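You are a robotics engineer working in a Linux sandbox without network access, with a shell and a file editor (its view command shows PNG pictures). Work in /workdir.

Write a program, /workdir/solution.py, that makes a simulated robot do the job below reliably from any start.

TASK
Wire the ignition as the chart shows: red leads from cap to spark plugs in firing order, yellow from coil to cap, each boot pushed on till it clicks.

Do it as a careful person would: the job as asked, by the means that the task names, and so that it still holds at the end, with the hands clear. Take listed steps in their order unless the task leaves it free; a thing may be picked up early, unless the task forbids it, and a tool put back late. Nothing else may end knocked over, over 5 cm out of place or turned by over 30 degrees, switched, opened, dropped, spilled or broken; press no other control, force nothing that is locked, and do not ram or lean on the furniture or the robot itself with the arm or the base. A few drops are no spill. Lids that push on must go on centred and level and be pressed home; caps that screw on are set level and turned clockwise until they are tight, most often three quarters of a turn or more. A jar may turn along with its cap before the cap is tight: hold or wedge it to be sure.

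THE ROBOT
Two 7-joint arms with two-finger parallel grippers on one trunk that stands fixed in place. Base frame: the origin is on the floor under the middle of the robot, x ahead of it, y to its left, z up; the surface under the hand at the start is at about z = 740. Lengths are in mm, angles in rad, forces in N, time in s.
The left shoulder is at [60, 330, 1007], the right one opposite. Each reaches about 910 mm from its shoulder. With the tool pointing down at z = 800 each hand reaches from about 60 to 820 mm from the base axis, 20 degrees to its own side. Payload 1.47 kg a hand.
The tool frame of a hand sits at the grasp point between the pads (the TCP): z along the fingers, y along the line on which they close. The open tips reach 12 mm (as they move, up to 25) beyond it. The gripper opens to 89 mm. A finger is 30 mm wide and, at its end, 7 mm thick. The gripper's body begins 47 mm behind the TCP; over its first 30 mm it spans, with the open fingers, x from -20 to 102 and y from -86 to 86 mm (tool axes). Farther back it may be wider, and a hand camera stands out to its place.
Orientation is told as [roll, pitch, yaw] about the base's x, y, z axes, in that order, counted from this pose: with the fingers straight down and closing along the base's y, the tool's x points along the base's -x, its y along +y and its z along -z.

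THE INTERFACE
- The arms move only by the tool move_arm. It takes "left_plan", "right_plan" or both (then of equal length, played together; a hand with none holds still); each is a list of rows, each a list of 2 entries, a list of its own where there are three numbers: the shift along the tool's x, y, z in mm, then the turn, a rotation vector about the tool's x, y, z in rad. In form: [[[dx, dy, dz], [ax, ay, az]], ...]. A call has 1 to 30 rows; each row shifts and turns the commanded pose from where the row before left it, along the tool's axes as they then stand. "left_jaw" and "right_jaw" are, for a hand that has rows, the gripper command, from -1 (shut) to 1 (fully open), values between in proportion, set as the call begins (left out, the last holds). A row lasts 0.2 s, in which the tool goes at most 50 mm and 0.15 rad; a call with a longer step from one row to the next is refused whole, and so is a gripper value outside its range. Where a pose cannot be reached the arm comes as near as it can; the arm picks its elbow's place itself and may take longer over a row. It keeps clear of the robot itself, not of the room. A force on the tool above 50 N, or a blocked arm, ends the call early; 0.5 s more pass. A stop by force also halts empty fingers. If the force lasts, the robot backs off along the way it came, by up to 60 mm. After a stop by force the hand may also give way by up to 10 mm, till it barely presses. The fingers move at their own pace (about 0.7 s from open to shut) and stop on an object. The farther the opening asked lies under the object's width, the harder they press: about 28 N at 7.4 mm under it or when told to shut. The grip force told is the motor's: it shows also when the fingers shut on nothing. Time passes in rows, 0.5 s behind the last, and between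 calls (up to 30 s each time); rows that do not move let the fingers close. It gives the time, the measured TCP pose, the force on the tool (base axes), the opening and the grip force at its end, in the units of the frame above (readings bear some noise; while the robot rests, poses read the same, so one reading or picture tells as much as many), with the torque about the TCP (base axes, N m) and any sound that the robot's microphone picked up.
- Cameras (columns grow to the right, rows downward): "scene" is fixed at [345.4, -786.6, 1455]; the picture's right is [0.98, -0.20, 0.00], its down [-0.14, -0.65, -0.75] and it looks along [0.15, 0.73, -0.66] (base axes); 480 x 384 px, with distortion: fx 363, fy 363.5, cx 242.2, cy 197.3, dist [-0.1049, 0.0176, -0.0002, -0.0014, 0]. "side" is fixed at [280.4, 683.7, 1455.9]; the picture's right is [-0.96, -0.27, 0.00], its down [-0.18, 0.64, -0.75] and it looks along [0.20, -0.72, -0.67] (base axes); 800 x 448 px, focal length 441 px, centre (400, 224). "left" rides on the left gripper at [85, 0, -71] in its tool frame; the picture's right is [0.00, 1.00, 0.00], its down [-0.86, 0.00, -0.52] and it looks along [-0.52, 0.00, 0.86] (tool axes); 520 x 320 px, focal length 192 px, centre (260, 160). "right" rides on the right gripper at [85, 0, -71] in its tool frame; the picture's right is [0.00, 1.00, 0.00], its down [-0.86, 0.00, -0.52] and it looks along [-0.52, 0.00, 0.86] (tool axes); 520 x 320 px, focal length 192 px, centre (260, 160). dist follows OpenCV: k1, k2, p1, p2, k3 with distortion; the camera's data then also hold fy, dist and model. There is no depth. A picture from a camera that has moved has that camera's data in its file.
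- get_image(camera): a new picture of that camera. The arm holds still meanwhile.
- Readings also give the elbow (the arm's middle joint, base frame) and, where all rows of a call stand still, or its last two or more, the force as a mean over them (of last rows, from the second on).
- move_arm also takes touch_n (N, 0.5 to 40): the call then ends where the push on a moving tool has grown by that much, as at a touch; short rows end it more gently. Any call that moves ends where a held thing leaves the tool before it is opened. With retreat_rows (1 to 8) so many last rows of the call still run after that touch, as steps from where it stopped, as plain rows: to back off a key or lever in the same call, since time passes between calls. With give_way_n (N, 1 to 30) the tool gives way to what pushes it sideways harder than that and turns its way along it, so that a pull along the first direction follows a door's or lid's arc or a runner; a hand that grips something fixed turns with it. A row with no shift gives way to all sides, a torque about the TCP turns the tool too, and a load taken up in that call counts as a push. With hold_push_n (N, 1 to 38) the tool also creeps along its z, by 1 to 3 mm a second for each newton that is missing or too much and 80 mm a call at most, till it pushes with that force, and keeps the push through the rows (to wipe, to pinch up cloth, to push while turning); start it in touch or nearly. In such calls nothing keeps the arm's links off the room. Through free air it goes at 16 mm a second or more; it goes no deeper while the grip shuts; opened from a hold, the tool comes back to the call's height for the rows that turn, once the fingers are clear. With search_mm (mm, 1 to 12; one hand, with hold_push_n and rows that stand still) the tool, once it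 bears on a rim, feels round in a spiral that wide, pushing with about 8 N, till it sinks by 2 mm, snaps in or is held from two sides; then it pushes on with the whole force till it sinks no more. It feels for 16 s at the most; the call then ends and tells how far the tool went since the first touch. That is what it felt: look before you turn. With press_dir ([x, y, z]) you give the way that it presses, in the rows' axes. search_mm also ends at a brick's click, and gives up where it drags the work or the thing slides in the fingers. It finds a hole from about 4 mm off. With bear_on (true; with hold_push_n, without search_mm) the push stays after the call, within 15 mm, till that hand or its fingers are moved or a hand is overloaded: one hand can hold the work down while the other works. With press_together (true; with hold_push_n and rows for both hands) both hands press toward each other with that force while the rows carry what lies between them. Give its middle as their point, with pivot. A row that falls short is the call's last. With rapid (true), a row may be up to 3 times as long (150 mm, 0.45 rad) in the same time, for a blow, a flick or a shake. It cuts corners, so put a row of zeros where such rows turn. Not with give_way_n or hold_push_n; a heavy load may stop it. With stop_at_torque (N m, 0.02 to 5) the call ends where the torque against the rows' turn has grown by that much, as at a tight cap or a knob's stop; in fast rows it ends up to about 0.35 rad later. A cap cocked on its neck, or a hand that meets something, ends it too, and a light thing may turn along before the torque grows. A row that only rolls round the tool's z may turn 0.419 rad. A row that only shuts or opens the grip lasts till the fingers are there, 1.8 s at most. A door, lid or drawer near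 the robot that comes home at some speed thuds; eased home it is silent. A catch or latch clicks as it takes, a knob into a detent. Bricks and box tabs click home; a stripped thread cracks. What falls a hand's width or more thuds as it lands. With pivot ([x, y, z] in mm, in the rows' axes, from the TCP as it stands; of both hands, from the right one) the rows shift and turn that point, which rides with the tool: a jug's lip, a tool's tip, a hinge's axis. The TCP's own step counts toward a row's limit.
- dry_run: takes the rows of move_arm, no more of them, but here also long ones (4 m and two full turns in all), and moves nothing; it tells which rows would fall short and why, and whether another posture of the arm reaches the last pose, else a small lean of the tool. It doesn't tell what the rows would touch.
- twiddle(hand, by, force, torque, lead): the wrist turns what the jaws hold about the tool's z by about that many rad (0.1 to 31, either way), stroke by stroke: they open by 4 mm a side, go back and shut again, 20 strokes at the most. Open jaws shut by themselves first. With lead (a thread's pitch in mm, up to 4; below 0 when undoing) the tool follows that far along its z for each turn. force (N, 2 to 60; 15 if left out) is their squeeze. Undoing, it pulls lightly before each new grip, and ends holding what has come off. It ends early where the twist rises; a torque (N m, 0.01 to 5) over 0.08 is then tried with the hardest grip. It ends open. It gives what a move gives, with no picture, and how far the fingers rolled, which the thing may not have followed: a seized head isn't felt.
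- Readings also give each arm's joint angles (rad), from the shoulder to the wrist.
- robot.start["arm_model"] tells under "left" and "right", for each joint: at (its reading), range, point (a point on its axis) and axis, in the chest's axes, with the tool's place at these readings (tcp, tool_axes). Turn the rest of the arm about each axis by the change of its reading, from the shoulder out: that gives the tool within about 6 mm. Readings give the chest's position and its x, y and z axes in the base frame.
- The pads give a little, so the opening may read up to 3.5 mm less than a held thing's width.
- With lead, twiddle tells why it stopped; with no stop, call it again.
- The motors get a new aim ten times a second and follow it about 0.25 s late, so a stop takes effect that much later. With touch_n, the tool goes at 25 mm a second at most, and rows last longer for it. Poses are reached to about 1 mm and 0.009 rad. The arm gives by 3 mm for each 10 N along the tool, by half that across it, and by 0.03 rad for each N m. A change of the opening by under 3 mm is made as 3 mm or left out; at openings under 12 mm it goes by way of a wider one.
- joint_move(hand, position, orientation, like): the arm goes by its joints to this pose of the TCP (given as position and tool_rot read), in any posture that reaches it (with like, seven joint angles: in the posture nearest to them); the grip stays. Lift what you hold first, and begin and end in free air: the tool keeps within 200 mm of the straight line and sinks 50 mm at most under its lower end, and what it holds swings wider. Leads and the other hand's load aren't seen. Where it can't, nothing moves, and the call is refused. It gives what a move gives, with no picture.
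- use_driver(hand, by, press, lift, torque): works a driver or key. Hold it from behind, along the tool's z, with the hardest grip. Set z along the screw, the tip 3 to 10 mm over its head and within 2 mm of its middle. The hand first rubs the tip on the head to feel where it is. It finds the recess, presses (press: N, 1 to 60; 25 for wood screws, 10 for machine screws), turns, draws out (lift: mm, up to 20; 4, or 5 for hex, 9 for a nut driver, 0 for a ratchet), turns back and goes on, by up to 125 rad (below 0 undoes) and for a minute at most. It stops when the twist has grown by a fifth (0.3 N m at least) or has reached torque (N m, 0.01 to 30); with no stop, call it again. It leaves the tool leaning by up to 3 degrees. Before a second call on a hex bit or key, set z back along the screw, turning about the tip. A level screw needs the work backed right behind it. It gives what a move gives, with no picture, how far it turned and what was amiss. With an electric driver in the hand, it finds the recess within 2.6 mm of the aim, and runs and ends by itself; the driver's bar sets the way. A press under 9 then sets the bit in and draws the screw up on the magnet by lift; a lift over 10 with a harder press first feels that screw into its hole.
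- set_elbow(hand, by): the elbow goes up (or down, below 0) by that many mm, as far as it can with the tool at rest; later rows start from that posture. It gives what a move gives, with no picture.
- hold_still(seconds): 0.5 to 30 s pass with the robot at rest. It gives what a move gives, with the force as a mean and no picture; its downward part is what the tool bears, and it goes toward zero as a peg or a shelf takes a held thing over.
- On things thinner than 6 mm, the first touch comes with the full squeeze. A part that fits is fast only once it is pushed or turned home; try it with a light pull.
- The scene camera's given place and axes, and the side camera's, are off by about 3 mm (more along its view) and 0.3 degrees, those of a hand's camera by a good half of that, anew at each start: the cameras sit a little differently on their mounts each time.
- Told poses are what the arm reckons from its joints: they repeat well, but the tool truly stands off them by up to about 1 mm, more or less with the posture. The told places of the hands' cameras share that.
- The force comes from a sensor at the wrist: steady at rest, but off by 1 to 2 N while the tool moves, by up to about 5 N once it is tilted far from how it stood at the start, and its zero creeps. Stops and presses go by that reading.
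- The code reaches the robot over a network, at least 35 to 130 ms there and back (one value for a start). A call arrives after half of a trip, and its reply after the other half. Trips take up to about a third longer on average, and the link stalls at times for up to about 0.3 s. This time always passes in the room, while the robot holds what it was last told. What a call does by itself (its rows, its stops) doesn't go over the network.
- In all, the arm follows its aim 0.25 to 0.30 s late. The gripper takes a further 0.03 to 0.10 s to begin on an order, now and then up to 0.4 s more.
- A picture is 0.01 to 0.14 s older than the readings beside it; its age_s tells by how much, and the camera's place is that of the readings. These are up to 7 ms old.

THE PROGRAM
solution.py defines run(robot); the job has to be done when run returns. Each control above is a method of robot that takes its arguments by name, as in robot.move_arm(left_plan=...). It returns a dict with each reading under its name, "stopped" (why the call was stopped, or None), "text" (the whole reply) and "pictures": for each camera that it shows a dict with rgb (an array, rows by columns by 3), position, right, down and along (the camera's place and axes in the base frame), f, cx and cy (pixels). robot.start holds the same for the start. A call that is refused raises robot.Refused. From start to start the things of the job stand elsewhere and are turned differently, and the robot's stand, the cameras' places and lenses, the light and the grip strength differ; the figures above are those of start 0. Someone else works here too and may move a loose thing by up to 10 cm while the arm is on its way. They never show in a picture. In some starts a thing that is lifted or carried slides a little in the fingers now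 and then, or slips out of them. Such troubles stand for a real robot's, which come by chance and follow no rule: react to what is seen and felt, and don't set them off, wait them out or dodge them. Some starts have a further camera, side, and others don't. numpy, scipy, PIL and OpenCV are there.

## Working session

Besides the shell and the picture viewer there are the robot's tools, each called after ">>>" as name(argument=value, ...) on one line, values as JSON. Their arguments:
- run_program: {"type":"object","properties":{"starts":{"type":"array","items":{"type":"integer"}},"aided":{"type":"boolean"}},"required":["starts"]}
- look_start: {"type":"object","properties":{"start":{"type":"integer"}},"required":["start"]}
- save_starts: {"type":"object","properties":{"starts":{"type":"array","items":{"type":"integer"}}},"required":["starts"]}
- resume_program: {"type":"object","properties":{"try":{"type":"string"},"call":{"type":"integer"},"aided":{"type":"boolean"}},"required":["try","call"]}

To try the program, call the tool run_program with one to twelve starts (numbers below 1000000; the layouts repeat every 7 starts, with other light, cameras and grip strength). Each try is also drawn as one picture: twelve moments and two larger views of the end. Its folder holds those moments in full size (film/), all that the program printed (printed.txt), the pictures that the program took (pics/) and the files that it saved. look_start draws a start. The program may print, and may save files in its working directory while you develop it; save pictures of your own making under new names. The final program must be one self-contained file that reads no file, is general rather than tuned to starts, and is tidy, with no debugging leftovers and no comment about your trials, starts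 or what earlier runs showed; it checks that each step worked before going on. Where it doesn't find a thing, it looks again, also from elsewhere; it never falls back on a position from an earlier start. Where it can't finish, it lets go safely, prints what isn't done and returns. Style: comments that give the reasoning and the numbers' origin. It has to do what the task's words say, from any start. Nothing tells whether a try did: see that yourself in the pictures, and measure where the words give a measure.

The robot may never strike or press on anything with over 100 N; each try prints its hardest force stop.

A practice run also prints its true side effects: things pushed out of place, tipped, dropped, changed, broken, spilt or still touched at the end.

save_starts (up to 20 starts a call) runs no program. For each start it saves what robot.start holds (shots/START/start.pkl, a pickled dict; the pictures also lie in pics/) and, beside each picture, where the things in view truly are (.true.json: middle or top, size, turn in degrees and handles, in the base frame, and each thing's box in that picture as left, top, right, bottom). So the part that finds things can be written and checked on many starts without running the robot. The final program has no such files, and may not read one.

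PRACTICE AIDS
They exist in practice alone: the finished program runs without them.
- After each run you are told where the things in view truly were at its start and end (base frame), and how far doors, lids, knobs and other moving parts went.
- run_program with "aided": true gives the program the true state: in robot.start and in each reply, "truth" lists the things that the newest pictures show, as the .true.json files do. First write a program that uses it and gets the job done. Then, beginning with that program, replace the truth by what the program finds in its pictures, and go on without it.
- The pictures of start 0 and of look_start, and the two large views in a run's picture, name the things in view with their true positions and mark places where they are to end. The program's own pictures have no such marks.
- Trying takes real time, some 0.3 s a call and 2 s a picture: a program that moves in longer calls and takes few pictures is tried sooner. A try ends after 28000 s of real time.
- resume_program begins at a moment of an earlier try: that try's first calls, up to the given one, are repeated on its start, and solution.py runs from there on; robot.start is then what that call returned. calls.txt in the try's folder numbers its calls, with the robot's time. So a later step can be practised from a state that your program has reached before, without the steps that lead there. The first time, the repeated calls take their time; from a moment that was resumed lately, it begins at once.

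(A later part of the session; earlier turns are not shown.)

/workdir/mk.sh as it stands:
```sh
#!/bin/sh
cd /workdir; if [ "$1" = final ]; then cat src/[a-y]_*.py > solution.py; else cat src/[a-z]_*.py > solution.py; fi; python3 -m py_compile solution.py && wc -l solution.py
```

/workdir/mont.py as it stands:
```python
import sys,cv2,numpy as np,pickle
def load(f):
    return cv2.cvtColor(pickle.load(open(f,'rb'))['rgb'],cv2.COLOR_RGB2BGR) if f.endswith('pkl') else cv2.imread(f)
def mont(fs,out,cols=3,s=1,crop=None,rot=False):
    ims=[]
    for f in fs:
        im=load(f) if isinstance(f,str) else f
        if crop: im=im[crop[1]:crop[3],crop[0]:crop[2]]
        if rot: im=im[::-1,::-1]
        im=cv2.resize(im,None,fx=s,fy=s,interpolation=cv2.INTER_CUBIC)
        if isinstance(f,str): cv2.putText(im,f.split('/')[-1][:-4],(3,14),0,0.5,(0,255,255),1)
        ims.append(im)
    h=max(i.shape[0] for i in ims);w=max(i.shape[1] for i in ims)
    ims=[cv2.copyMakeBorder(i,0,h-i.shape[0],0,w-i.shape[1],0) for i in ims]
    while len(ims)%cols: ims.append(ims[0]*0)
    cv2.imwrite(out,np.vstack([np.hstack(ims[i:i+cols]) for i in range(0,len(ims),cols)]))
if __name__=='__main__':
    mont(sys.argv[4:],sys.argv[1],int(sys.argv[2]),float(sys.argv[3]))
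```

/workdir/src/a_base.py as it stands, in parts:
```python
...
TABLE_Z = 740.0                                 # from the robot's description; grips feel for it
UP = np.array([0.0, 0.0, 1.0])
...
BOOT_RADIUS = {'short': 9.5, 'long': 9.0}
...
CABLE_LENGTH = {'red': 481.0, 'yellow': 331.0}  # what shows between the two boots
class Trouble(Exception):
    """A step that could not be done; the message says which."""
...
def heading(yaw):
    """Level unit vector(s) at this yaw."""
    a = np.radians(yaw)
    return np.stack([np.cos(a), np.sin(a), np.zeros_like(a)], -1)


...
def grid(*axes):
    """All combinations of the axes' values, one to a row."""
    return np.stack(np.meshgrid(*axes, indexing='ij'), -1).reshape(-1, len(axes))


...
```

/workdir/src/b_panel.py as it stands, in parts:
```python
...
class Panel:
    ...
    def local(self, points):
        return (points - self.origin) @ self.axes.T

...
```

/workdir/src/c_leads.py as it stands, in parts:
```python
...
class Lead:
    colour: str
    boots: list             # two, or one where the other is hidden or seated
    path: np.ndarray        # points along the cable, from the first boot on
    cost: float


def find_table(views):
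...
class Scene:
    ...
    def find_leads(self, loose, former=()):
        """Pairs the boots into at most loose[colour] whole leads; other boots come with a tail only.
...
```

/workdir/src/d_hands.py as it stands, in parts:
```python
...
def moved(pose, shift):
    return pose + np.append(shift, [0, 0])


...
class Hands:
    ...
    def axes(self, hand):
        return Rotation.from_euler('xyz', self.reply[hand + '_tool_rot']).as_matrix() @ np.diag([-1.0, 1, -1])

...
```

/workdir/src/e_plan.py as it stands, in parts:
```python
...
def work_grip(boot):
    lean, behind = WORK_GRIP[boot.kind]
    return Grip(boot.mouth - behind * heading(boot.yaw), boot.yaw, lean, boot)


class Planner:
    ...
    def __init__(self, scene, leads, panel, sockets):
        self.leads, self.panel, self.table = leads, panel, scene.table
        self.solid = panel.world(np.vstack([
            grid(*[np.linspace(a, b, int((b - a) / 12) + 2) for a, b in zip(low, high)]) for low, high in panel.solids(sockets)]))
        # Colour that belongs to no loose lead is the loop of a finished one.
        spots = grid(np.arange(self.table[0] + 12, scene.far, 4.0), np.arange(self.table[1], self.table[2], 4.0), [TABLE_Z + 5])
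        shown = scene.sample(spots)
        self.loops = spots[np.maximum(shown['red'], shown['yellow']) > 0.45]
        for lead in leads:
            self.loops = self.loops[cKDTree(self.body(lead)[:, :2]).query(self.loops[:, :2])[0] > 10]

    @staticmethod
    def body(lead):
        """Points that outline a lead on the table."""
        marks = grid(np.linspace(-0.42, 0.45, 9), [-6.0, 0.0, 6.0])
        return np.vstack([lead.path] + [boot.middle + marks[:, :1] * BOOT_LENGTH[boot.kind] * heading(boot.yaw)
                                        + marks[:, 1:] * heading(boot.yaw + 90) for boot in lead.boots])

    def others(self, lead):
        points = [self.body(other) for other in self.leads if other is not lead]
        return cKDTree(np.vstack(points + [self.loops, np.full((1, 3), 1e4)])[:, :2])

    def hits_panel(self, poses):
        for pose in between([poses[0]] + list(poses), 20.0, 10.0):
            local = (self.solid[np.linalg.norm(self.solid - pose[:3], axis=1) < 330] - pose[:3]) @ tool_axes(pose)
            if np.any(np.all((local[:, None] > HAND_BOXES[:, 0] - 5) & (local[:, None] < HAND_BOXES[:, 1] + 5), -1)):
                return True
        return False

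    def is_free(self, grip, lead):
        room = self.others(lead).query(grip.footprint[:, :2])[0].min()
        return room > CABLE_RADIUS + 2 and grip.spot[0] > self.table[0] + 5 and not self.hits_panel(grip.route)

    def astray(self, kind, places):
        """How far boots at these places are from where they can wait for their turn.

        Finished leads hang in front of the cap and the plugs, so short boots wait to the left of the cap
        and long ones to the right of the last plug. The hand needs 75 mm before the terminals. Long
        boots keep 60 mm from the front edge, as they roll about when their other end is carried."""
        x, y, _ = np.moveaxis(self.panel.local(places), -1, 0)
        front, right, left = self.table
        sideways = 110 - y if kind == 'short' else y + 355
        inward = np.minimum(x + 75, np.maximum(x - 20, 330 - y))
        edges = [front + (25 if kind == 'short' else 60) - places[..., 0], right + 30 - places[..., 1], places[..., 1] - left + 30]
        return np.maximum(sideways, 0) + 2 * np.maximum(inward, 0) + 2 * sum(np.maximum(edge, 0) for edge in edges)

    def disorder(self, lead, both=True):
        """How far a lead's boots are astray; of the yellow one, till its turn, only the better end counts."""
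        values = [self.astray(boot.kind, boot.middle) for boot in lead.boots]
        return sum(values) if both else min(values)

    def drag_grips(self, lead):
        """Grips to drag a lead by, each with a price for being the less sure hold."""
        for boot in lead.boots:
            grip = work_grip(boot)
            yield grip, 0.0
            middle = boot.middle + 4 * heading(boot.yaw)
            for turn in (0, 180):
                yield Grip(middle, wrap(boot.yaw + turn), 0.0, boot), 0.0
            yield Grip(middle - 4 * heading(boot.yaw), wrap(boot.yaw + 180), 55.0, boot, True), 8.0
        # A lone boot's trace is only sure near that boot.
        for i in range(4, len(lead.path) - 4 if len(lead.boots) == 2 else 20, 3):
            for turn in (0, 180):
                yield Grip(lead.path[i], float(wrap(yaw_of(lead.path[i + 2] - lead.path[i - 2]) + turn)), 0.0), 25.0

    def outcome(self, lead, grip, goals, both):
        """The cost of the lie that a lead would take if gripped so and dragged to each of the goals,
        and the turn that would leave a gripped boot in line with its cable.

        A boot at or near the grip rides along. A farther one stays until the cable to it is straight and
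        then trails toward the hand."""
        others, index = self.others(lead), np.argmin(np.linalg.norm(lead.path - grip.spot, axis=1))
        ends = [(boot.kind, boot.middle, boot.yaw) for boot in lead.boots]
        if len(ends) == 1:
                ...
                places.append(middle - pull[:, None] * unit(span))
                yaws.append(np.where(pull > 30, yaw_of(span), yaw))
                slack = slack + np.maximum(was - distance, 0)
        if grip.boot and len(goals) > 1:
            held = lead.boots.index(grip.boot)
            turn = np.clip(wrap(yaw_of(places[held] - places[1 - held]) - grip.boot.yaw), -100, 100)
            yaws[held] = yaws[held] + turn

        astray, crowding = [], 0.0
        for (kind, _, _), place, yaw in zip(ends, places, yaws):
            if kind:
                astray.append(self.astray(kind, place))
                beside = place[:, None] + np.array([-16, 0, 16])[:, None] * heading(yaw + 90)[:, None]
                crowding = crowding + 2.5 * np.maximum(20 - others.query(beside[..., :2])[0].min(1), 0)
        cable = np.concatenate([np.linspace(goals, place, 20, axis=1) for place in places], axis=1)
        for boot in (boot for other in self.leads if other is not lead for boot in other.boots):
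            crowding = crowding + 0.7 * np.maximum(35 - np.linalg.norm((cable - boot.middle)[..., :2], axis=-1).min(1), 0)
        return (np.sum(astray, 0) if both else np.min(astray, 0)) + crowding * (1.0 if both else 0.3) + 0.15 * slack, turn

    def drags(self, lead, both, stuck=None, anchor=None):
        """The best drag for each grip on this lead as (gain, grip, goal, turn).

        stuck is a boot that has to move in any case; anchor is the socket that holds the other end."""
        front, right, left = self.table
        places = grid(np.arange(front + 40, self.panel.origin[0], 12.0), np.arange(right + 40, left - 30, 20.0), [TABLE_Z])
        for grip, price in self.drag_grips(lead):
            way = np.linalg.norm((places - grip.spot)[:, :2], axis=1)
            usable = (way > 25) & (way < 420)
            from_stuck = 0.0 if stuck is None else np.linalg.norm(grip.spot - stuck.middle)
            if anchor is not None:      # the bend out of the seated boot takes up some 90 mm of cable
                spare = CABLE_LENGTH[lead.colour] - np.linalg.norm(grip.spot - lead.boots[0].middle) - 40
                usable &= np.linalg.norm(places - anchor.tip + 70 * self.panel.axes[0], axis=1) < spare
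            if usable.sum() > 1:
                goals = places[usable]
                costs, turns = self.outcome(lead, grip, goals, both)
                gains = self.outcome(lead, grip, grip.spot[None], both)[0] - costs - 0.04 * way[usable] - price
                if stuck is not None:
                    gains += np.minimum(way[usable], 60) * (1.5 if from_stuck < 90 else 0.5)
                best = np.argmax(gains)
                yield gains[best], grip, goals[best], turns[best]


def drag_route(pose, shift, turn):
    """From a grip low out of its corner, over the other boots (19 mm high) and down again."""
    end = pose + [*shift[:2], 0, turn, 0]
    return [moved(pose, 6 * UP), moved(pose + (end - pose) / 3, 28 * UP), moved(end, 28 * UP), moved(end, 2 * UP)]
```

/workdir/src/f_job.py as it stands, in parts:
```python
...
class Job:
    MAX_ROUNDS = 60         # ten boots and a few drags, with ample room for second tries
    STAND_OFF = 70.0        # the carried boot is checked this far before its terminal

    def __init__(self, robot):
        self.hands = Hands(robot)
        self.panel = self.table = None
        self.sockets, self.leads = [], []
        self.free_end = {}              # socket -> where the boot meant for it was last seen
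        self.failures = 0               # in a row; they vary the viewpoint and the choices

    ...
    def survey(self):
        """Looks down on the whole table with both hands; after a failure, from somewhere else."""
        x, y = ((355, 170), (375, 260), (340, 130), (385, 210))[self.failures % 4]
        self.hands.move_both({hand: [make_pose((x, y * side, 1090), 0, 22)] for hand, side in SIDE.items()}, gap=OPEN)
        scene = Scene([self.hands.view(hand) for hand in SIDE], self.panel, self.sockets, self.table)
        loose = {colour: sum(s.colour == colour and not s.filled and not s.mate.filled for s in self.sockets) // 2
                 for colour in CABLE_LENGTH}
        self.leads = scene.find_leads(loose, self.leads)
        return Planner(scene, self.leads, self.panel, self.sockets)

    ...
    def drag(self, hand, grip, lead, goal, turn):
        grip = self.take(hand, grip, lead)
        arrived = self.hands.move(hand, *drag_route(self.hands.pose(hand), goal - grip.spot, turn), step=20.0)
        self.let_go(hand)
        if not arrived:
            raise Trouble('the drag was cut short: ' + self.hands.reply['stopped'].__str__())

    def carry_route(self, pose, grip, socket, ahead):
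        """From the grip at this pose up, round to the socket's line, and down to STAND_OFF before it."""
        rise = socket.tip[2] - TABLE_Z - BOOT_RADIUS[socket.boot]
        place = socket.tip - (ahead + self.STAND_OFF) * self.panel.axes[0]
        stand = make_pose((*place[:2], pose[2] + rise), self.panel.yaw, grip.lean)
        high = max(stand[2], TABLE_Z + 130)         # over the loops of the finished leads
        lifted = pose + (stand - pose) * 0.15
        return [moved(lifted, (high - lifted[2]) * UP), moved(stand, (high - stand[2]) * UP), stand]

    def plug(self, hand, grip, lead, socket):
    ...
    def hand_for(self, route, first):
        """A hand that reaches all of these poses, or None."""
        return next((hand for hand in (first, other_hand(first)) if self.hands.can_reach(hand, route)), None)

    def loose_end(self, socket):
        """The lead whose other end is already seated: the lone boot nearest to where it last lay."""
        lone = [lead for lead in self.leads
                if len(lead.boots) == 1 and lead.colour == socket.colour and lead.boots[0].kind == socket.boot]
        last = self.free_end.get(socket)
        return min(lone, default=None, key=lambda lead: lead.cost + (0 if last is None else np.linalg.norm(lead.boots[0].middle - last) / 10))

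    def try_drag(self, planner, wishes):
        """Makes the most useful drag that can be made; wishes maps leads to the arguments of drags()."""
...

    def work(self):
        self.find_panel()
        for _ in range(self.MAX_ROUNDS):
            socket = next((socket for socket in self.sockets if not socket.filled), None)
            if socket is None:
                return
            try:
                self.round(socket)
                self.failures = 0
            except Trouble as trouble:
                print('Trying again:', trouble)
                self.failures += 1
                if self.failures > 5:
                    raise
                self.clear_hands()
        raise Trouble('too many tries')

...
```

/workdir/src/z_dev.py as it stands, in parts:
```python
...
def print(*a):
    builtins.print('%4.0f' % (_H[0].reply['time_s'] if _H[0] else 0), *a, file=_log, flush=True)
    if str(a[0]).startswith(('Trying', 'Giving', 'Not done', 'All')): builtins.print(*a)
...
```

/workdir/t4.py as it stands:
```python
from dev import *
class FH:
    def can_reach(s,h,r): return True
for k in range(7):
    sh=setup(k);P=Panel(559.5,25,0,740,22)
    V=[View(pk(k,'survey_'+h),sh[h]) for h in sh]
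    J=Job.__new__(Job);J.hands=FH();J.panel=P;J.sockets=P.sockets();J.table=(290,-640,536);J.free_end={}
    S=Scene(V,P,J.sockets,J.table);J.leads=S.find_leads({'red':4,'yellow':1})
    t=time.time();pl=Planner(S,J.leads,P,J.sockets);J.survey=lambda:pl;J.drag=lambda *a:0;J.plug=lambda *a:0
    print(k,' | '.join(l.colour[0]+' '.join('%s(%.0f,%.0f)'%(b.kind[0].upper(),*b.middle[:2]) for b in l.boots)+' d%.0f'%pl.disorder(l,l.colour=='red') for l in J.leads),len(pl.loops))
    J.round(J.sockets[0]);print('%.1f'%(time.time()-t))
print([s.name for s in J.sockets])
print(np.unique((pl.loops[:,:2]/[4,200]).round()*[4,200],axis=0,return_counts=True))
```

```bash
cd /workdir; cat > sv.py <<'E'
import sys,glob
from mont import mont
d=glob.glob(f'runs/{sys.argv[1]}*')[0] if '_' in sys.argv[1] else sorted(glob.glob(f'runs/{sys.argv[1]}*'))[0]
fs=sorted(glob.glob(d+'/s[0-9][0-9].jpg'))
if len(sys.argv)>2: fs=[f for f in fs if int(f[-6:-4]) in eval(sys.argv[2])]
import cv2
mont([cv2.imread(f)[:,30:800] for f in fs],'v/a.png',2 if len(fs)<=8 else 3,1 if len(fs)<=8 else .8)
E
cut -c1-220 runs/009_start2/log.txt | head -60; python3 sv.py 009 'range(1,11)'
```

```text
  26 panel [558.4  24.6 740. ] -0.11 22.0 (np.float64(290.0), np.float64(-646.0), np.float64(536.0)) {'left': np.float64(0.2809573361082436), 'right': np.float64(1.1238293444329024)}
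  29 SURVEY 1 r1 S(336,333,84) L(318,-200,-91) | r1 L(362,-370,-92) S(361,165,86) | r1 S(384,290,90) L(440,-241,-84) | r2 S(449,138,119) L(555,-374,-94) | y3 S(573,262,73) S(472,-96,-110)
  29 drag left yellow 174 [574. 266. 750.] 73 0.0 short [510. 374. 740.] 12
  49 SURVEY 2 r-7 L(317,-200,-91) S(337,333,88) | r-7 S(362,166,89) L(361,-370,-89) | r-6 S(384,290,90) L(439,-241,-84) | r2 S(470,149,108) L(578,-373,-90) | y3 S(509,372,86) S(501,-0,-91)
  49 drag right red 199 [ 578. -377.  749.] -90 0.0 long [ 474. -386.  740.] 0
  69 SURVEY 3 r-7 L(317,-200,-91) S(337,334,84) | r-7 S(384,290,92) L(439,-241,-84) | r-7 L(360,-370,-87) S(362,165,90) | y-5 S(507,369,84) S(491,-4,-95) | r1 L(473,-387,-91) S(489,146,94)
  69 drag right red 169 [ 317. -204.  749.] -91 0.0 long [ 402. -326.  740.] 6
  89 SURVEY 4 r-7 S(362,166,91) L(361,-370,-90) | r-7 S(384,291,92) L(440,-240,-85) | r-6 L(473,-387,-89) S(489,147,96) | y-5 S(506,369,84) S(492,-3,-97) | r1 S(335,205,87) L(403,-324,-80)
  89 drag right red 60 [ 440. -244.  749.] -85 0.0 long [ 450. -326.  740.] 1
 107 SURVEY 5 r-7 S(336,205,92) L(404,-324,-82) | r-7 L(361,-370,-89) S(362,166,89) | r-7 L(473,-388,-92) S(489,147,92) | y-4 S(506,369,82) S(490,-3,-95) | r1 S(391,206,91) L(448,-326,-82)
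 107 plug left cap tower for plug 4 [362. 166. 750.] 89
 118       held [ 18.4  -0.1 -17.9] tilt 90
 122       held [ 19.7   0.6 -17.5] tilt 90
 122    ahead 40.8 38.625 39.125 13.5
 126    sunk 15.7 [15.7 -0.4 -0.6 -0.1 -0.4] [-0.1, 0.0, 0.0] []
 128       stop stopped in row 4 (left hand): the force on the tool changed by as much as was asked; the commanded pose now lies on the row's line, as far along as the tool got snap
 128    push [20.2  0.1 -1.5 -0.  -0. ] [5.2, -1.3, -3.7] ['snap']
 133 SURVEY 6 r-7 L(474,-387,-93) S(489,146,94) | r-7 L(448,-325,-84) S(391,207,91) | y-3 S(506,368,82) S(491,-2,-95) | r1 S(318,191,85) L(382,-335,-70) | r1 L(365,-384,-74)
 133 drag right red 102 [ 366. -388.  749.] -74 0.0 long [ 426. -386.  740.] -3
 150 SURVEY 7 r-7 S(489,147,93) L(474,-387,-94) | r-7 S(392,207,88) L(448,-326,-83) | y-3 S(506,368,82) S(491,-4,-94) | r29 L(436,-386,-70) S(333,192,89)
 150 Trying again: the boot for the plug 4 is not to be seen
 154 SURVEY 8 r-7 L(449,-325,-82) S(392,205,94) | r-7 S(489,146,94) L(474,-385,-93) | y-5 S(508,368,89) S(491,-5,-98) | r3 L(410,-336,-88) S(333,192,90) | r1 L(434,-384,-66)
 154 drag right red 108 [ 436. -388.  749.] -66 0.0 long [ 378. -406.  740.] -19
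 172 SURVEY 9 r-7 L(415,-336,-85) S(339,194,95) | r-7 S(392,206,91) L(448,-325,-83) | r-7 S(489,147,92) L(474,-387,-91) | y-5 S(507,368,84) S(491,-3,-95) | r1 L(371,-406,-88)
 172 plug right plug 4 [ 371. -406.  749.] -88
 182       held [  9.4  -0.1 -20.9] tilt 90
 188       held [  9.3   0.3 -21.9] tilt 90
 188    ahead 42.6 39.625 38.625 17.7
 192    sunk 37.3 [37.3  0.3 -1.9  0.1 -0.1] [0.7, 1.4, -3.3] []
 194       stop stopped in row 4 (right hand): the force on the tool changed by as much as was asked; the commanded pose now lies on the row's line, as far along as the tool got snap
 194    push [42.6  0.1 -2.1 -0.   0. ] [8.2, 3.4, -6.4] ['snap']
 200 SURVEY 10 r-7 L(413,-337,-86) S(337,193,96) | r-7 S(489,147,94) L(473,-387,-93) | r-6 S(392,207,89) L(448,-326,-84) | y-3 S(507,368,86) S(491,-3,-96)
 200 plug left cap tower for plug 2 [392. 207. 750.] 89
 212       held [ 18.2  -0.2 -17.4] tilt 90
 216       held [ 18.    0.6 -17.5] tilt 90
 216    ahead 40.4 38.625 38.375 13.3
 219    sunk 14.8 [14.8  0.4 -0.9 -0.2 -0.2] [-1.1, 0.4, -2.2] []
 221       stop stopped in row 4 (left hand): the force on the tool changed by as much as was asked; the commanded pose now lies on the row's line, as far along as the tool got snap
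 221    push [20.7  0.4 -0.8 -0.  -0.2] [6.0, -0.6, -5.7] ['snap']
 227 SURVEY 11 r-7 L(416,-336,-86) S(339,193,98) | r-6 S(489,147,94) L(473,-387,-93) | y3 S(507,368,86) | r0 L(448,-354,-74) | r33 S(493,-6,-113)
 227 Trying again: the boot for the plug 2 cannot be gripped
 230 SURVEY 12 r-7 L(416,-336,-84) S(337,192,94) | r-6 S(489,148,93) L(474,-385,-94) | y5 S(491,-5,-95) S(508,367,90) | r1 L(448,-352,-74)
 230 Trying again: the boot for the plug 2 cannot be gripped
 233 SURVEY 13 r-7 L(414,-337,-82) S(338,193,94) | r-7 S(490,147,95) L(475,-388,-94) | y-4 S(507,369,85) S(492,-2,-97) | r1 L(448,-354,-75)
 233 Trying again: the boot for the plug 2 cannot be gripped
 236 SURVEY 14 r-7 S(339,193,98) L(415,-337,-83) | r-6 S(489,147,94) L(473,-386,-93) | y-3 S(506,368,85) S(491,-5,-96) | r1 L(448,-353,-74)
 236 Trying again: the boot for the plug 2 cannot be gripped
 239 SURVEY 15 r-7 L(415,-337,-86) S(338,193,95) | r-7 S(489,147,94) L(474,-387,-94) | y-2 S(507,369,85) S(491,-4,-95) | r1 L(449,-354,-74)
 239 Trying again: the boot for the plug 2 cannot be gripped
 242 SURVEY 16 r-7 S(337,192,92) L(416,-336,-84) | r-6 S(489,147,94) L(474,-385,-96) | y-3 S(507,368,88) S(491,-4,-96) | r1 L(448,-352,-74)
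 242 Trying again: the boot for the plug 2 cannot be gripped
 242 Giving up: the boot for the plug 2 cannot be gripped
 246 Not done: no boot on the plug 2
 246 Not done: no boot on the cap's middle tower
 246 Not done: no boot on the cap tower for plug 3
 246 Not done: no boot on the plug 3
 246 Not done: no boot on the cap tower for plug 1
 246 Not done: no boot on the plug 1
 246 Not done: no boot on the coil
```

View /workdir/v/a.png

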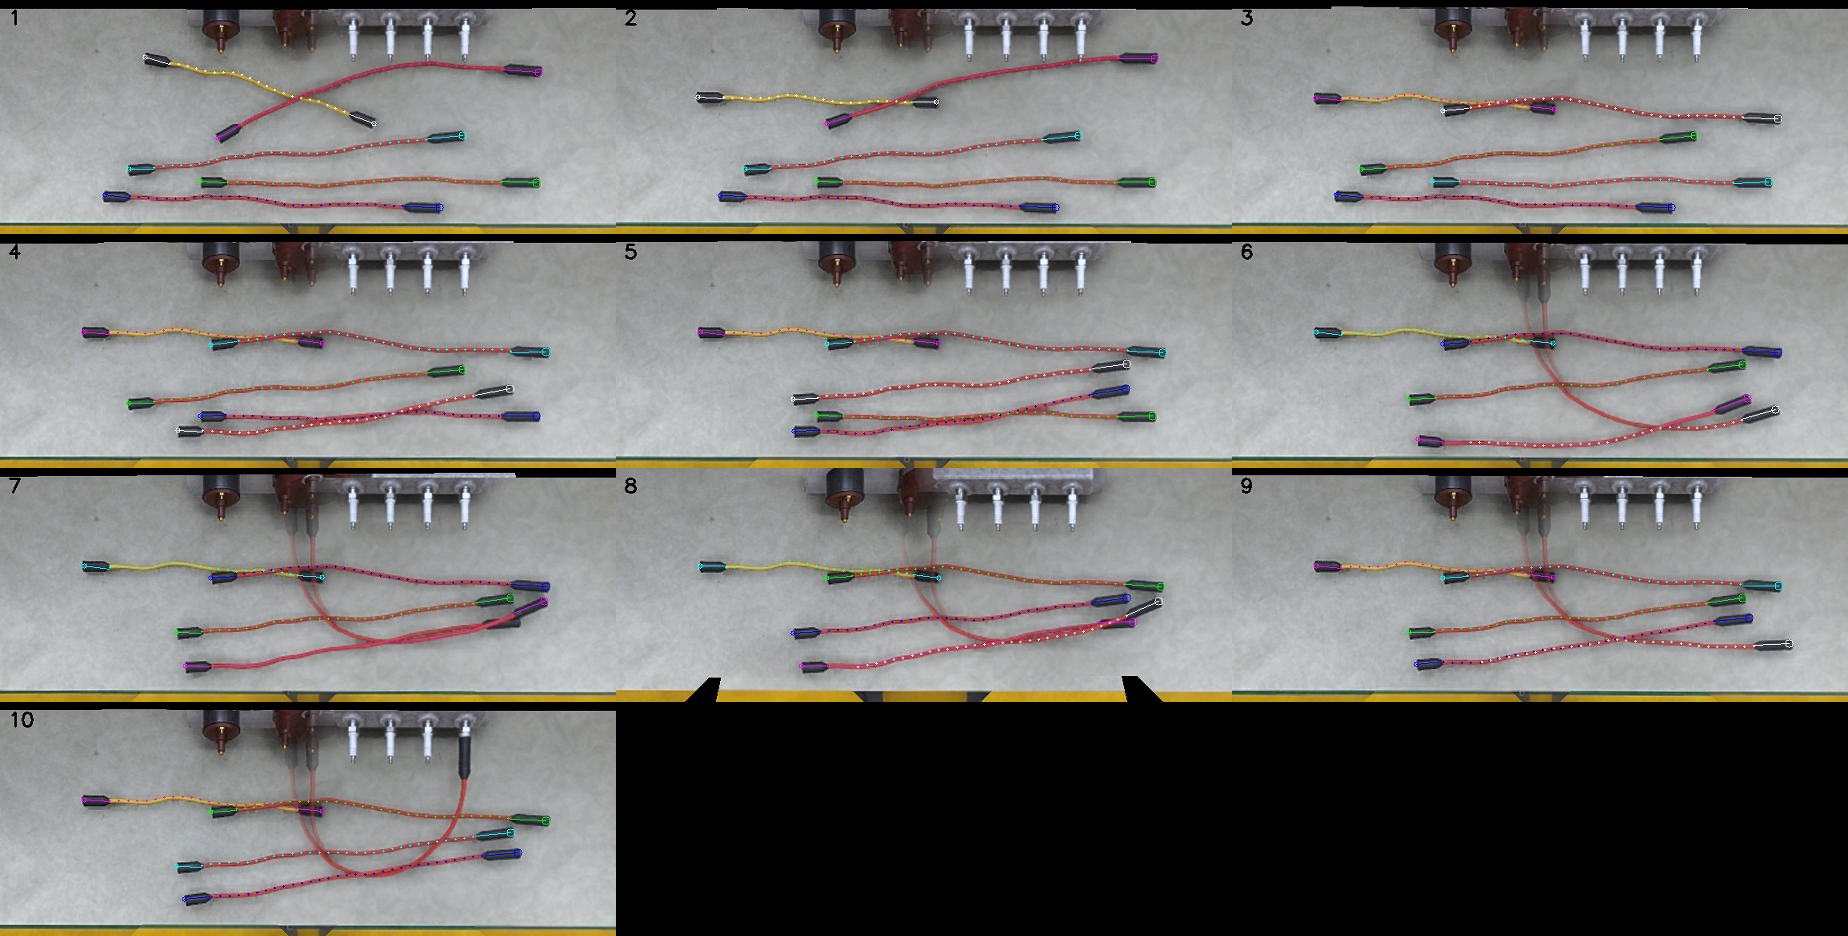

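```bash
cd /workdir; python3 - <<'E'
s=open('src/e_plan.py').read()
a=s.index("    def astray(self");b=s.index("    def drag_grips")
s=s[:a]+'''    def under_loops(self, places):
        """How deep these places are in the area that finished leads will hang over.

        Their loops span from the cap to the last plug and reach 200 mm out; the fingers need 30 mm more."""
        x, y, _ = np.moveaxis(self.panel.local(places), -1, 0)
        return np.maximum(230 - np.hypot(np.minimum(x + 20, 0), y + 125), 0)

    def near_edge(self, places, margin):
        front, right, left = self.table
        overs = [front + margin - places[..., 0], right + 30 - places[..., 1], places[..., 1] - left + 30]
        return sum(np.maximum(over, 0) for over in overs)

    def astray(self, kind, places, next_up):
        """How badly boots lie at these places, while their lead waits or when it is next.

        The hand needs 75 mm before the terminals, except well to the left of the panel. A long boot
        rolls about by up to 40 mm when its other end is carried, so it must then be off the edge."""
        x, y, _ = np.moveaxis(self.panel.local(places), -1, 0)
        too_near = np.maximum(np.minimum(x + 75, np.maximum(x - 20, 330 - y)), 0)
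        edge = self.near_edge(places, 60 if next_up and kind == 'long' else 25)
        return 1.5 * self.under_loops(places) + (2.0 if next_up else 0.3) * too_near + 2 * edge

    def would_be_buried(self, lead):
        """Whether more loops would leave no way to get at this lead. One end of the yellow lead will do,
        as it is pulled out by that end at its turn."""
        depths = [self.under_loops(boot.middle) for boot in lead.boots]
        return (max(depths) if lead.colour == 'red' else min(depths)) > 25

    def is_ready(self, lead):
        """Whether both boots could be taken for pushing on as they lie."""
        return len(lead.boots) == 2 and all(
            self.under_loops(boot.middle) < 25 and self.near_edge(boot.middle, 45 if boot.kind == 'long' else 0) == 0
            and self.is_free(work_grip(boot), lead) for boot in lead.boots)

'''+s[b:]
s=s.replace("def outcome(self, lead, grip, goals, both):","def outcome(self, lead, grip, goals, wanted):")
a=s.index("        astray, crowding = [], 0.0");b=s.index("def drag_route")
s=s[:a]+'''        astray, crowding = [], 0.0
        for (kind, _, _), place, yaw in zip(ends, places, yaws):
            if kind:
                astray.append(self.astray(kind, place, lead is wanted))
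                beside = place[:, None] + np.array([-16, 0, 16])[:, None] * heading(yaw + 90)[:, None]
                room = others.query(beside[..., :2])[0].min(1)
                crowding += (3.0 if lead is wanted else 1.0) * np.maximum(14 - room, 0) + 0.6 * np.maximum(36 - room, 0)
        cable = np.concatenate([np.linspace(goals, place, 24, axis=1) for place in places], axis=1)[..., :2]
        crowding += 1.5 * np.sum(others.query(cable)[0] < 10, axis=1)       # a long overlap is hard to trace
        for other in self.leads:
            for boot in other.boots if other is not lead else ():
                room = np.linalg.norm(cable - boot.middle[:2], axis=-1).min(1)
                crowding += (3.0 if other is wanted else 0.6) * np.maximum(48 - room, 0)
        either_end = lead.colour == 'yellow' and lead is not wanted
        return (np.min(astray, 0) if either_end else np.sum(astray, 0)) + crowding + 0.15 * slack, turn

    def drags(self, lead, wanted, stuck):
        """The best drag for each grip on this lead, as (gain, lead, grip, goal, turn).

        wanted is the lead that is next. Its boots in stuck cannot be gripped, so moving them is a gain."""
        front, right, left = self.table
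        places = grid(np.arange(front + 30, self.panel.origin[0] + 40, 10.0), np.arange(right + 40, left - 30, 20.0), [TABLE_Z])
        for grip, price in self.drag_grips(lead):
            way = np.linalg.norm((places - grip.spot)[:, :2], axis=1)
            usable = (way > 20) & (way < 420)
            if lead.anchor is not None:
                # The cable leaves its seated boot straight and then bends; that takes up some 40 mm.
                bend = lead.anchor.tip - 70 * self.panel.axes[0]
                spare = CABLE_LENGTH[lead.colour] - np.linalg.norm(grip.spot - lead.boots[0].middle) - 40
                usable &= np.linalg.norm(places - bend, axis=1) < max(spare, np.linalg.norm(grip.spot - bend))
            if usable.sum() > 1 and self.is_free(grip, lead):
                goals = places[usable]
                costs, turns = self.outcome(lead, grip, goals, wanted)
                gains = self.outcome(lead, grip, grip.spot[None], wanted)[0] - costs - 0.06 * way[usable] - price
                if any(boot in stuck and np.linalg.norm(grip.spot - boot.middle) < 120 for boot in lead.boots):
                    gains += np.minimum(way[usable], 50)
                for best in np.argsort(-gains)[[0, min(20, len(gains) - 1)]]:
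                    yield gains[best], lead, grip, goals[best], turns[best]


'''+s[b:]
s=s.replace("""        # Colour that belongs to no loose lead is the loop of a finished one.
""","""        # Colour that belongs to no loose lead is the loop of a finished one; rubber may be a missed boot.
""").replace("np.maximum(shown['red'], shown['yellow']) > 0.45]","(np.maximum(shown['red'], shown['yellow']) > 0.45) | (shown['dark'] > 0.9)]")
s=s.replace("""        return cKDTree(np.vstack(points + [self.loops, np.full((1, 3), 1e4)])[:, :2])
""","""        return cKDTree(np.vstack(points + [self.loops, np.full((1, 3), 1e4)])[:, :2])
""")
s=s.replace("""    def others(self, lead):
        points = [self.body(other) for other in self.leads if other is not lead]
        return cKDTree(np.vstack(points + [self.loops, np.full((1, 3), 1e4)])[:, :2])

""","")
s=s.replace("""self.loops[:, :2])[0] > 10]
""","""self.loops[:, :2])[0] > 10]
        far_off = np.full((1, 3), 1e4)
        self.others = {lead: cKDTree(np.vstack([self.body(other) for other in leads if other is not lead]
                                               + [self.loops, far_off])[:, :2]) for lead in leads}
""").replace("self.others(lead)","self.others[lead]")
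open('src/e_plan.py','w').write(s)

s=open('src/c_leads.py').read()
s=s.replace("""    cost: float

""","""    cost: float             # how poorly the pictures bear it out
    anchor: Socket = None   # where its other boot is seated

""",1)
open('src/c_leads.py','w').write(s)

s=open('src/f_job.py').read()
s=s.replace("""        self.leads = scene.find_leads(loose, self.leads)
        return Planner""","""        found = scene.find_leads(loose, self.leads)
        self.leads = [lead for lead in found if len(lead.boots) == 2]
        lone = sorted((lead for lead in found if len(lead.boots) == 1), key=lambda lead: lead.cost)

        # A lead with one end seated shows as a lone boot: the one nearest to where that boot last lay.
        for socket in self.sockets:
            fitting = [lead for lead in lone if (lead.colour, lead.boots[0].kind) == (socket.colour, socket.boot)]
            if socket.mate.filled and not socket.filled and fitting:
                last = self.free_end.get(socket)
                lead = min(fitting, key=lambda lead: lead.cost + (0 if last is None else np.linalg.norm(lead.boots[0].middle - last) / 10))
                lead.anchor, self.free_end[socket] = socket.mate, lead.boots[0].middle
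                self.leads.append(lead)
                lone.remove(lead)
        # Any loose lead that is still missing has one end out of sight.
        for colour, count in loose.items():
            missing = count - sum(lead.colour == colour and lead.anchor is None for lead in self.leads)
            self.leads += [lead for lead in lone if lead.colour == colour][:missing]
        return Planner""")
a=s.index("    def loose_end(self");b=s.index("    def work(self)")
s=s[:a]+'''    def try_drag(self, planner, leads, wanted=None):
        """Makes the most useful drag of one of these leads that can be made, if there is one."""
        stuck = [boot for boot in wanted.boots if not planner.is_free(work_grip(boot), wanted)] if wanted else []
        options = [option for lead in leads for option in planner.drags(lead, wanted, stuck)]
        for gain, lead, grip, goal, turn in sorted(options, key=lambda option: -option[0]):
            if gain < 8:
                break
            route = [grip.pose] + drag_route(grip.pose, goal - grip.spot, turn)
            route.append(moved(route[-1], 140 * UP))
            hand = not planner.hits_panel(route) and self.hand_for(grip.route + route, 'left' if grip.spot[1] + goal[1] > 0 else 'right')
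            if hand:
                print('drag', hand, lead.colour, lead is wanted, round(gain), grip.spot.round(), round(grip.yaw), grip.lean, grip.boot and grip.boot.kind, goal, round(turn))
                self.drags += 1
                self.drag(hand, grip, lead, goal, turn)
                return True
        return False

    def try_plug(self, planner, socket, lead):
        """Takes this lead's boot to the socket, if it can be gripped; of two alike, the one nearer by."""
        for boot in sorted(lead.boots, key=lambda boot: np.linalg.norm(boot.middle - socket.tip)):
            grip = work_grip(boot)
            if boot.kind == socket.boot and planner.is_free(grip, lead):
                route = self.carry_route(grip.pose, grip, socket, 40.0)
                route.append(moved(route[-1], (self.STAND_OFF + 40) * self.panel.axes[0]))
                hand = self.hand_for(grip.route + route, 'right' if socket.boot == 'long' else 'left')
                if hand:
                    print('plug', hand, socket.name, boot.middle.round(), round(boot.yaw))
                    self.plug(hand, grip, lead, socket)
                    self.drags = 0
                    return True
        return False

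    def try_to_free(self, planner, wanted):
        """Drags the wanted lead, or one that lies in the way of its boots."""
        near = [lead for lead in self.leads if lead is wanted or any(
            np.linalg.norm(planner.body(lead) - boot.middle, axis=1).min() < 45 for boot in wanted.boots)]
        return self.try_drag(planner, near, wanted)

    def round(self, socket):
        """One survey and one deed toward filling this socket."""
        planner = self.survey()
        if socket.mate.filled:
            lead = next((lead for lead in self.leads if lead.anchor is socket.mate), None)
            if lead is None:
                raise Trouble(f'the boot for the {socket.name} is not to be seen')
            if not (self.try_plug(planner, socket, lead) or self.try_to_free(planner, lead)):
                raise Trouble(f'the boot for the {socket.name} cannot be gripped')
            return

        # The lead nearest the panel goes first, so that loops come to hang over as few others as may be.
        loose = [lead for lead in self.leads if lead.anchor is None]
        choices = sorted((lead for lead in loose if lead.colour == socket.colour), key=lambda lead: -lead.path[:, 0].mean())
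        if self.drags < self.PATIENCE:
            buried = [lead for lead in loose if planner.would_be_buried(lead)]
            if choices and buried and self.try_drag(planner, buried, choices[0]):
                return
            for lead in choices:
                if self.try_plug(planner, socket, lead) if planner.is_ready(lead) else self.try_to_free(planner, lead):
                    return
        if not (any(self.try_plug(planner, socket, lead) for lead in choices if len(lead.boots) == 2)
                or any(self.try_to_free(planner, lead) for lead in choices)):
            raise Trouble(f'no lead for the {socket.name} can be gripped')

'''+s[b:]
s=s.replace("""    STAND_OFF = 70.0 ""","""    PATIENCE = 8            # drags in a row, after which any lead that can be gripped will do
    STAND_OFF = 70.0 """).replace("""        self.failures = 0               #""","""        self.drags = 0                  # since the last boot went on
        self.failures = 0               #""")
s=s.replace("rise = socket.tip[2] - TABLE_Z - BOOT_RADIUS[socket.boot]","rise = socket.tip[2] - TABLE_Z - BOOT_RADIUS[socket.boot] - 0.7")
open('src/f_job.py','w').write(s)
s=open('t4.py').read()
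s=s.replace("J.free_end={}","J.free_end={};J.drags=0").replace("+' d%.0f'%pl.disorder(l,l.colour=='red')","+' b%d r%d'%(pl.would_be_buried(l),pl.is_ready(l))")
s=s[:s.index("print([s.name")]
open('t4.py','w').write(s)
E
python3 t4.py; ./mk.sh
```

```text
0 rL(530,-227) S(526,305) b1 r0 | rS(548,152) L(433,-368) b0 r0 | rL(314,-218) S(324,315) b0 r0 | yS(611,302) S(545,-65) b0 r0 | rS(379,132) L(373,-401) b0 r1 8
drag left red True 319 [524. 218. 745.] 91 0.0 None [320. 500. 740.] 0
0.4
1 rS(526,354) L(562,-177) b1 r0 | rL(399,-408) S(380,127) b0 r1 | rL(324,-228) S(320,304) b0 r0 | rL(488,-230) S(630,281) b1 r0 | yS(502,201) S(541,-171) b0 r0 27
drag left red True 446 [528. 252. 745.] -84 0.0 None [320. 500. 740.] 0
0.9
2 rL(361,-370) S(363,165) b0 r1 | rS(337,333) L(317,-201) b0 r0 | rS(384,290) L(439,-241) b1 r0 | rS(449,138) L(556,-375) b0 r0 | yS(574,263) S(471,-96) b0 r0 66
drag right red False 83 [ 439. -236.  749.] -84 45.0 long [ 430. -300.  740.] -2
2.1
3 rL(322,-260) S(318,272) b0 r0 | yS(539,-262) S(517,111) b0 r0 | rS(464,250) L(463,-283) b1 r0 | rS(385,170) L(369,-362) b0 r1 | rS(572,163) L(554,-370) b0 r0 7
drag right red False 45 [ 463. -287.  749.] -90 0.0 long [ 460. -320.  740.] 0
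2.3
4 rS(574,300) L(456,-215) b1 r0 | rS(404,106) L(427,-426) b0 r1 | yS(465,230) S(581,-120) b0 r0 | rL(338,-147) S(343,382) b0 r1 | rS(404,272) L(558,-234) b1 r0 13
drag right red True 194 [ 454. -219.  749.] -110 0.0 long [ 350. -320.  740.] 0
1.9
5 rL(329,-346) S(320,187) b0 r0 | yS(496,296) S(596,-61) b0 r0 | rS(415,176) L(436,-355) b0 r1 | rL(365,-369) S(372,163) b0 r1 | rS(448,125) L(598,-381) b0 r0 14
drag right red True 264 [ 599. -385.  749.] -83 0.0 long [ 480. -420.  740.] -4
2.8
6 rL(400,-361) S(397,168) b0 r0 | rS(375,304) L(322,-225) b0 r0 | rS(554,118) L(521,-410) b0 r0 | rL(421,-238) S(425,294) b1 r0 | yS(624,-39) S(570,329) b0 r0 51
drag left red False 69 [427. 112. 745.] 90 0.0 None [510. 480. 740.] 0
0.9
1202 solution.py
```

```bash
cd /workdir; python3 - <<'E'
s=open('src/e_plan.py').read()
s=s.replace('''    def under_loops(self, places):
        """How deep these places are in the area that finished leads will hang over.

        Their loops span from the cap to the last plug and reach 200 mm out; the fingers need 30 mm more."""
        x, y, _ = np.moveaxis(self.panel.local(places), -1, 0)
        return np.maximum(230 - np.hypot(np.minimum(x + 20, 0), y + 125), 0)
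''','''    def under_loops(self, kind, places):
        """How far boots at these places are from being clear of the area that finished leads will hang
        over: short ones to its left, long ones to its right.

        The loops span from the cap to the last plug and reach 200 mm out; the fingers need 30 mm more."""
        x, y, _ = np.moveaxis(self.panel.local(places), -1, 0)
        aside = (y + 125) * (1 if kind == 'short' else -1)
        return np.maximum(230 - np.hypot(np.minimum(x + 20, 0), np.maximum(aside, 0)), 0) + np.maximum(-aside, 0)
''')
s=s.replace('''        return 1.5 * self.under_loops(places) + (2.0 if next_up else 0.3) * too_near + 2 * edge
''','''        amiss = 1.5 * self.under_loops(kind, places) + (1.5 if next_up else 0.2) * too_near + 3 * edge
        return 60 * np.tanh(amiss / 25) + 0.4 * amiss       # however far off it is, one more drag mends it
''')
s=s.replace("self.under_loops(boot.middle)","self.under_loops(boot.kind, boot.middle)")
s=s.replace("crowding += 1.5 * np.sum(","crowding += 2.5 * np.sum(")
s=s.replace("""        return (np.min(astray, 0) if either_end else np.sum(astray, 0)) + crowding + 0.15 * slack, turn
""","""        pushed = 0.15 * slack + (0 if lead.anchor else 2 * np.maximum(slack - 40, 0))   # no telling where slack goes
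        return (np.min(astray, 0) if either_end else np.sum(astray, 0)) + crowding + pushed, turn
""")
open('src/e_plan.py','w').write(s)
E
python3 t4.py; ./mk.sh
```

```text
0 rL(530,-227) S(526,305) b1 r0 | rS(548,152) L(433,-368) b0 r0 | rL(314,-218) S(324,315) b0 r0 | yS(611,302) S(545,-65) b0 r0 | rS(379,132) L(373,-401) b0 r1 8
drag left red True 167 [526. 309. 750.] 85 0.0 short [430. 300. 740.] 16
0.4
1 rS(526,354) L(562,-177) b1 r0 | rL(399,-408) S(380,127) b0 r1 | rL(324,-228) S(320,304) b0 r0 | rL(488,-230) S(630,281) b1 r0 | yS(502,201) S(541,-171) b0 r0 27
drag left red True 68 [526. 358. 750.] 91 0.0 short [580. 400. 740.] -3
0.9
2 rL(361,-370) S(363,165) b0 r1 | rS(337,333) L(317,-201) b0 r0 | rS(384,290) L(439,-241) b1 r0 | rS(449,138) L(556,-375) b0 r0 | yS(574,263) S(471,-96) b0 r0 66
drag right red False 91 [ 439. -236.  749.] -84 45.0 long [ 430. -300.  740.] -2
2.1
3 rL(322,-260) S(318,272) b0 r0 | yS(539,-262) S(517,111) b0 r0 | rS(464,250) L(463,-283) b1 r0 | rS(385,170) L(369,-362) b0 r1 | rS(572,163) L(554,-370) b0 r0 7
drag right red False 74 [ 463. -287.  749.] -90 0.0 long [ 460. -320.  740.] 0
2.3
4 rS(574,300) L(456,-215) b1 r0 | rS(404,106) L(427,-426) b0 r1 | yS(465,230) S(581,-120) b0 r0 | rL(338,-147) S(343,382) b0 r1 | rS(404,272) L(558,-234) b1 r0 13
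drag right red True 166 [ 454. -219.  749.] -110 0.0 long [ 360. -300.  740.] 0
2.1
5 rL(329,-346) S(320,187) b0 r0 | yS(496,296) S(596,-61) b0 r0 | rS(415,176) L(436,-355) b0 r1 | rL(365,-369) S(372,163) b0 r1 | rS(448,125) L(598,-381) b0 r0 14
drag right red True 163 [ 599. -385.  749.] -83 0.0 long [ 480. -420.  740.] -4
2.9
6 rL(400,-361) S(397,168) b0 r0 | rS(375,304) L(322,-225) b0 r0 | rS(554,118) L(521,-410) b0 r0 | rL(421,-238) S(425,294) b1 r0 | yS(624,-39) S(570,329) b0 r0 51
drag left red False 13 [425. 288. 750.] 89 58.0 short [460. 280. 740.] -3
1.0
1206 solution.py
```

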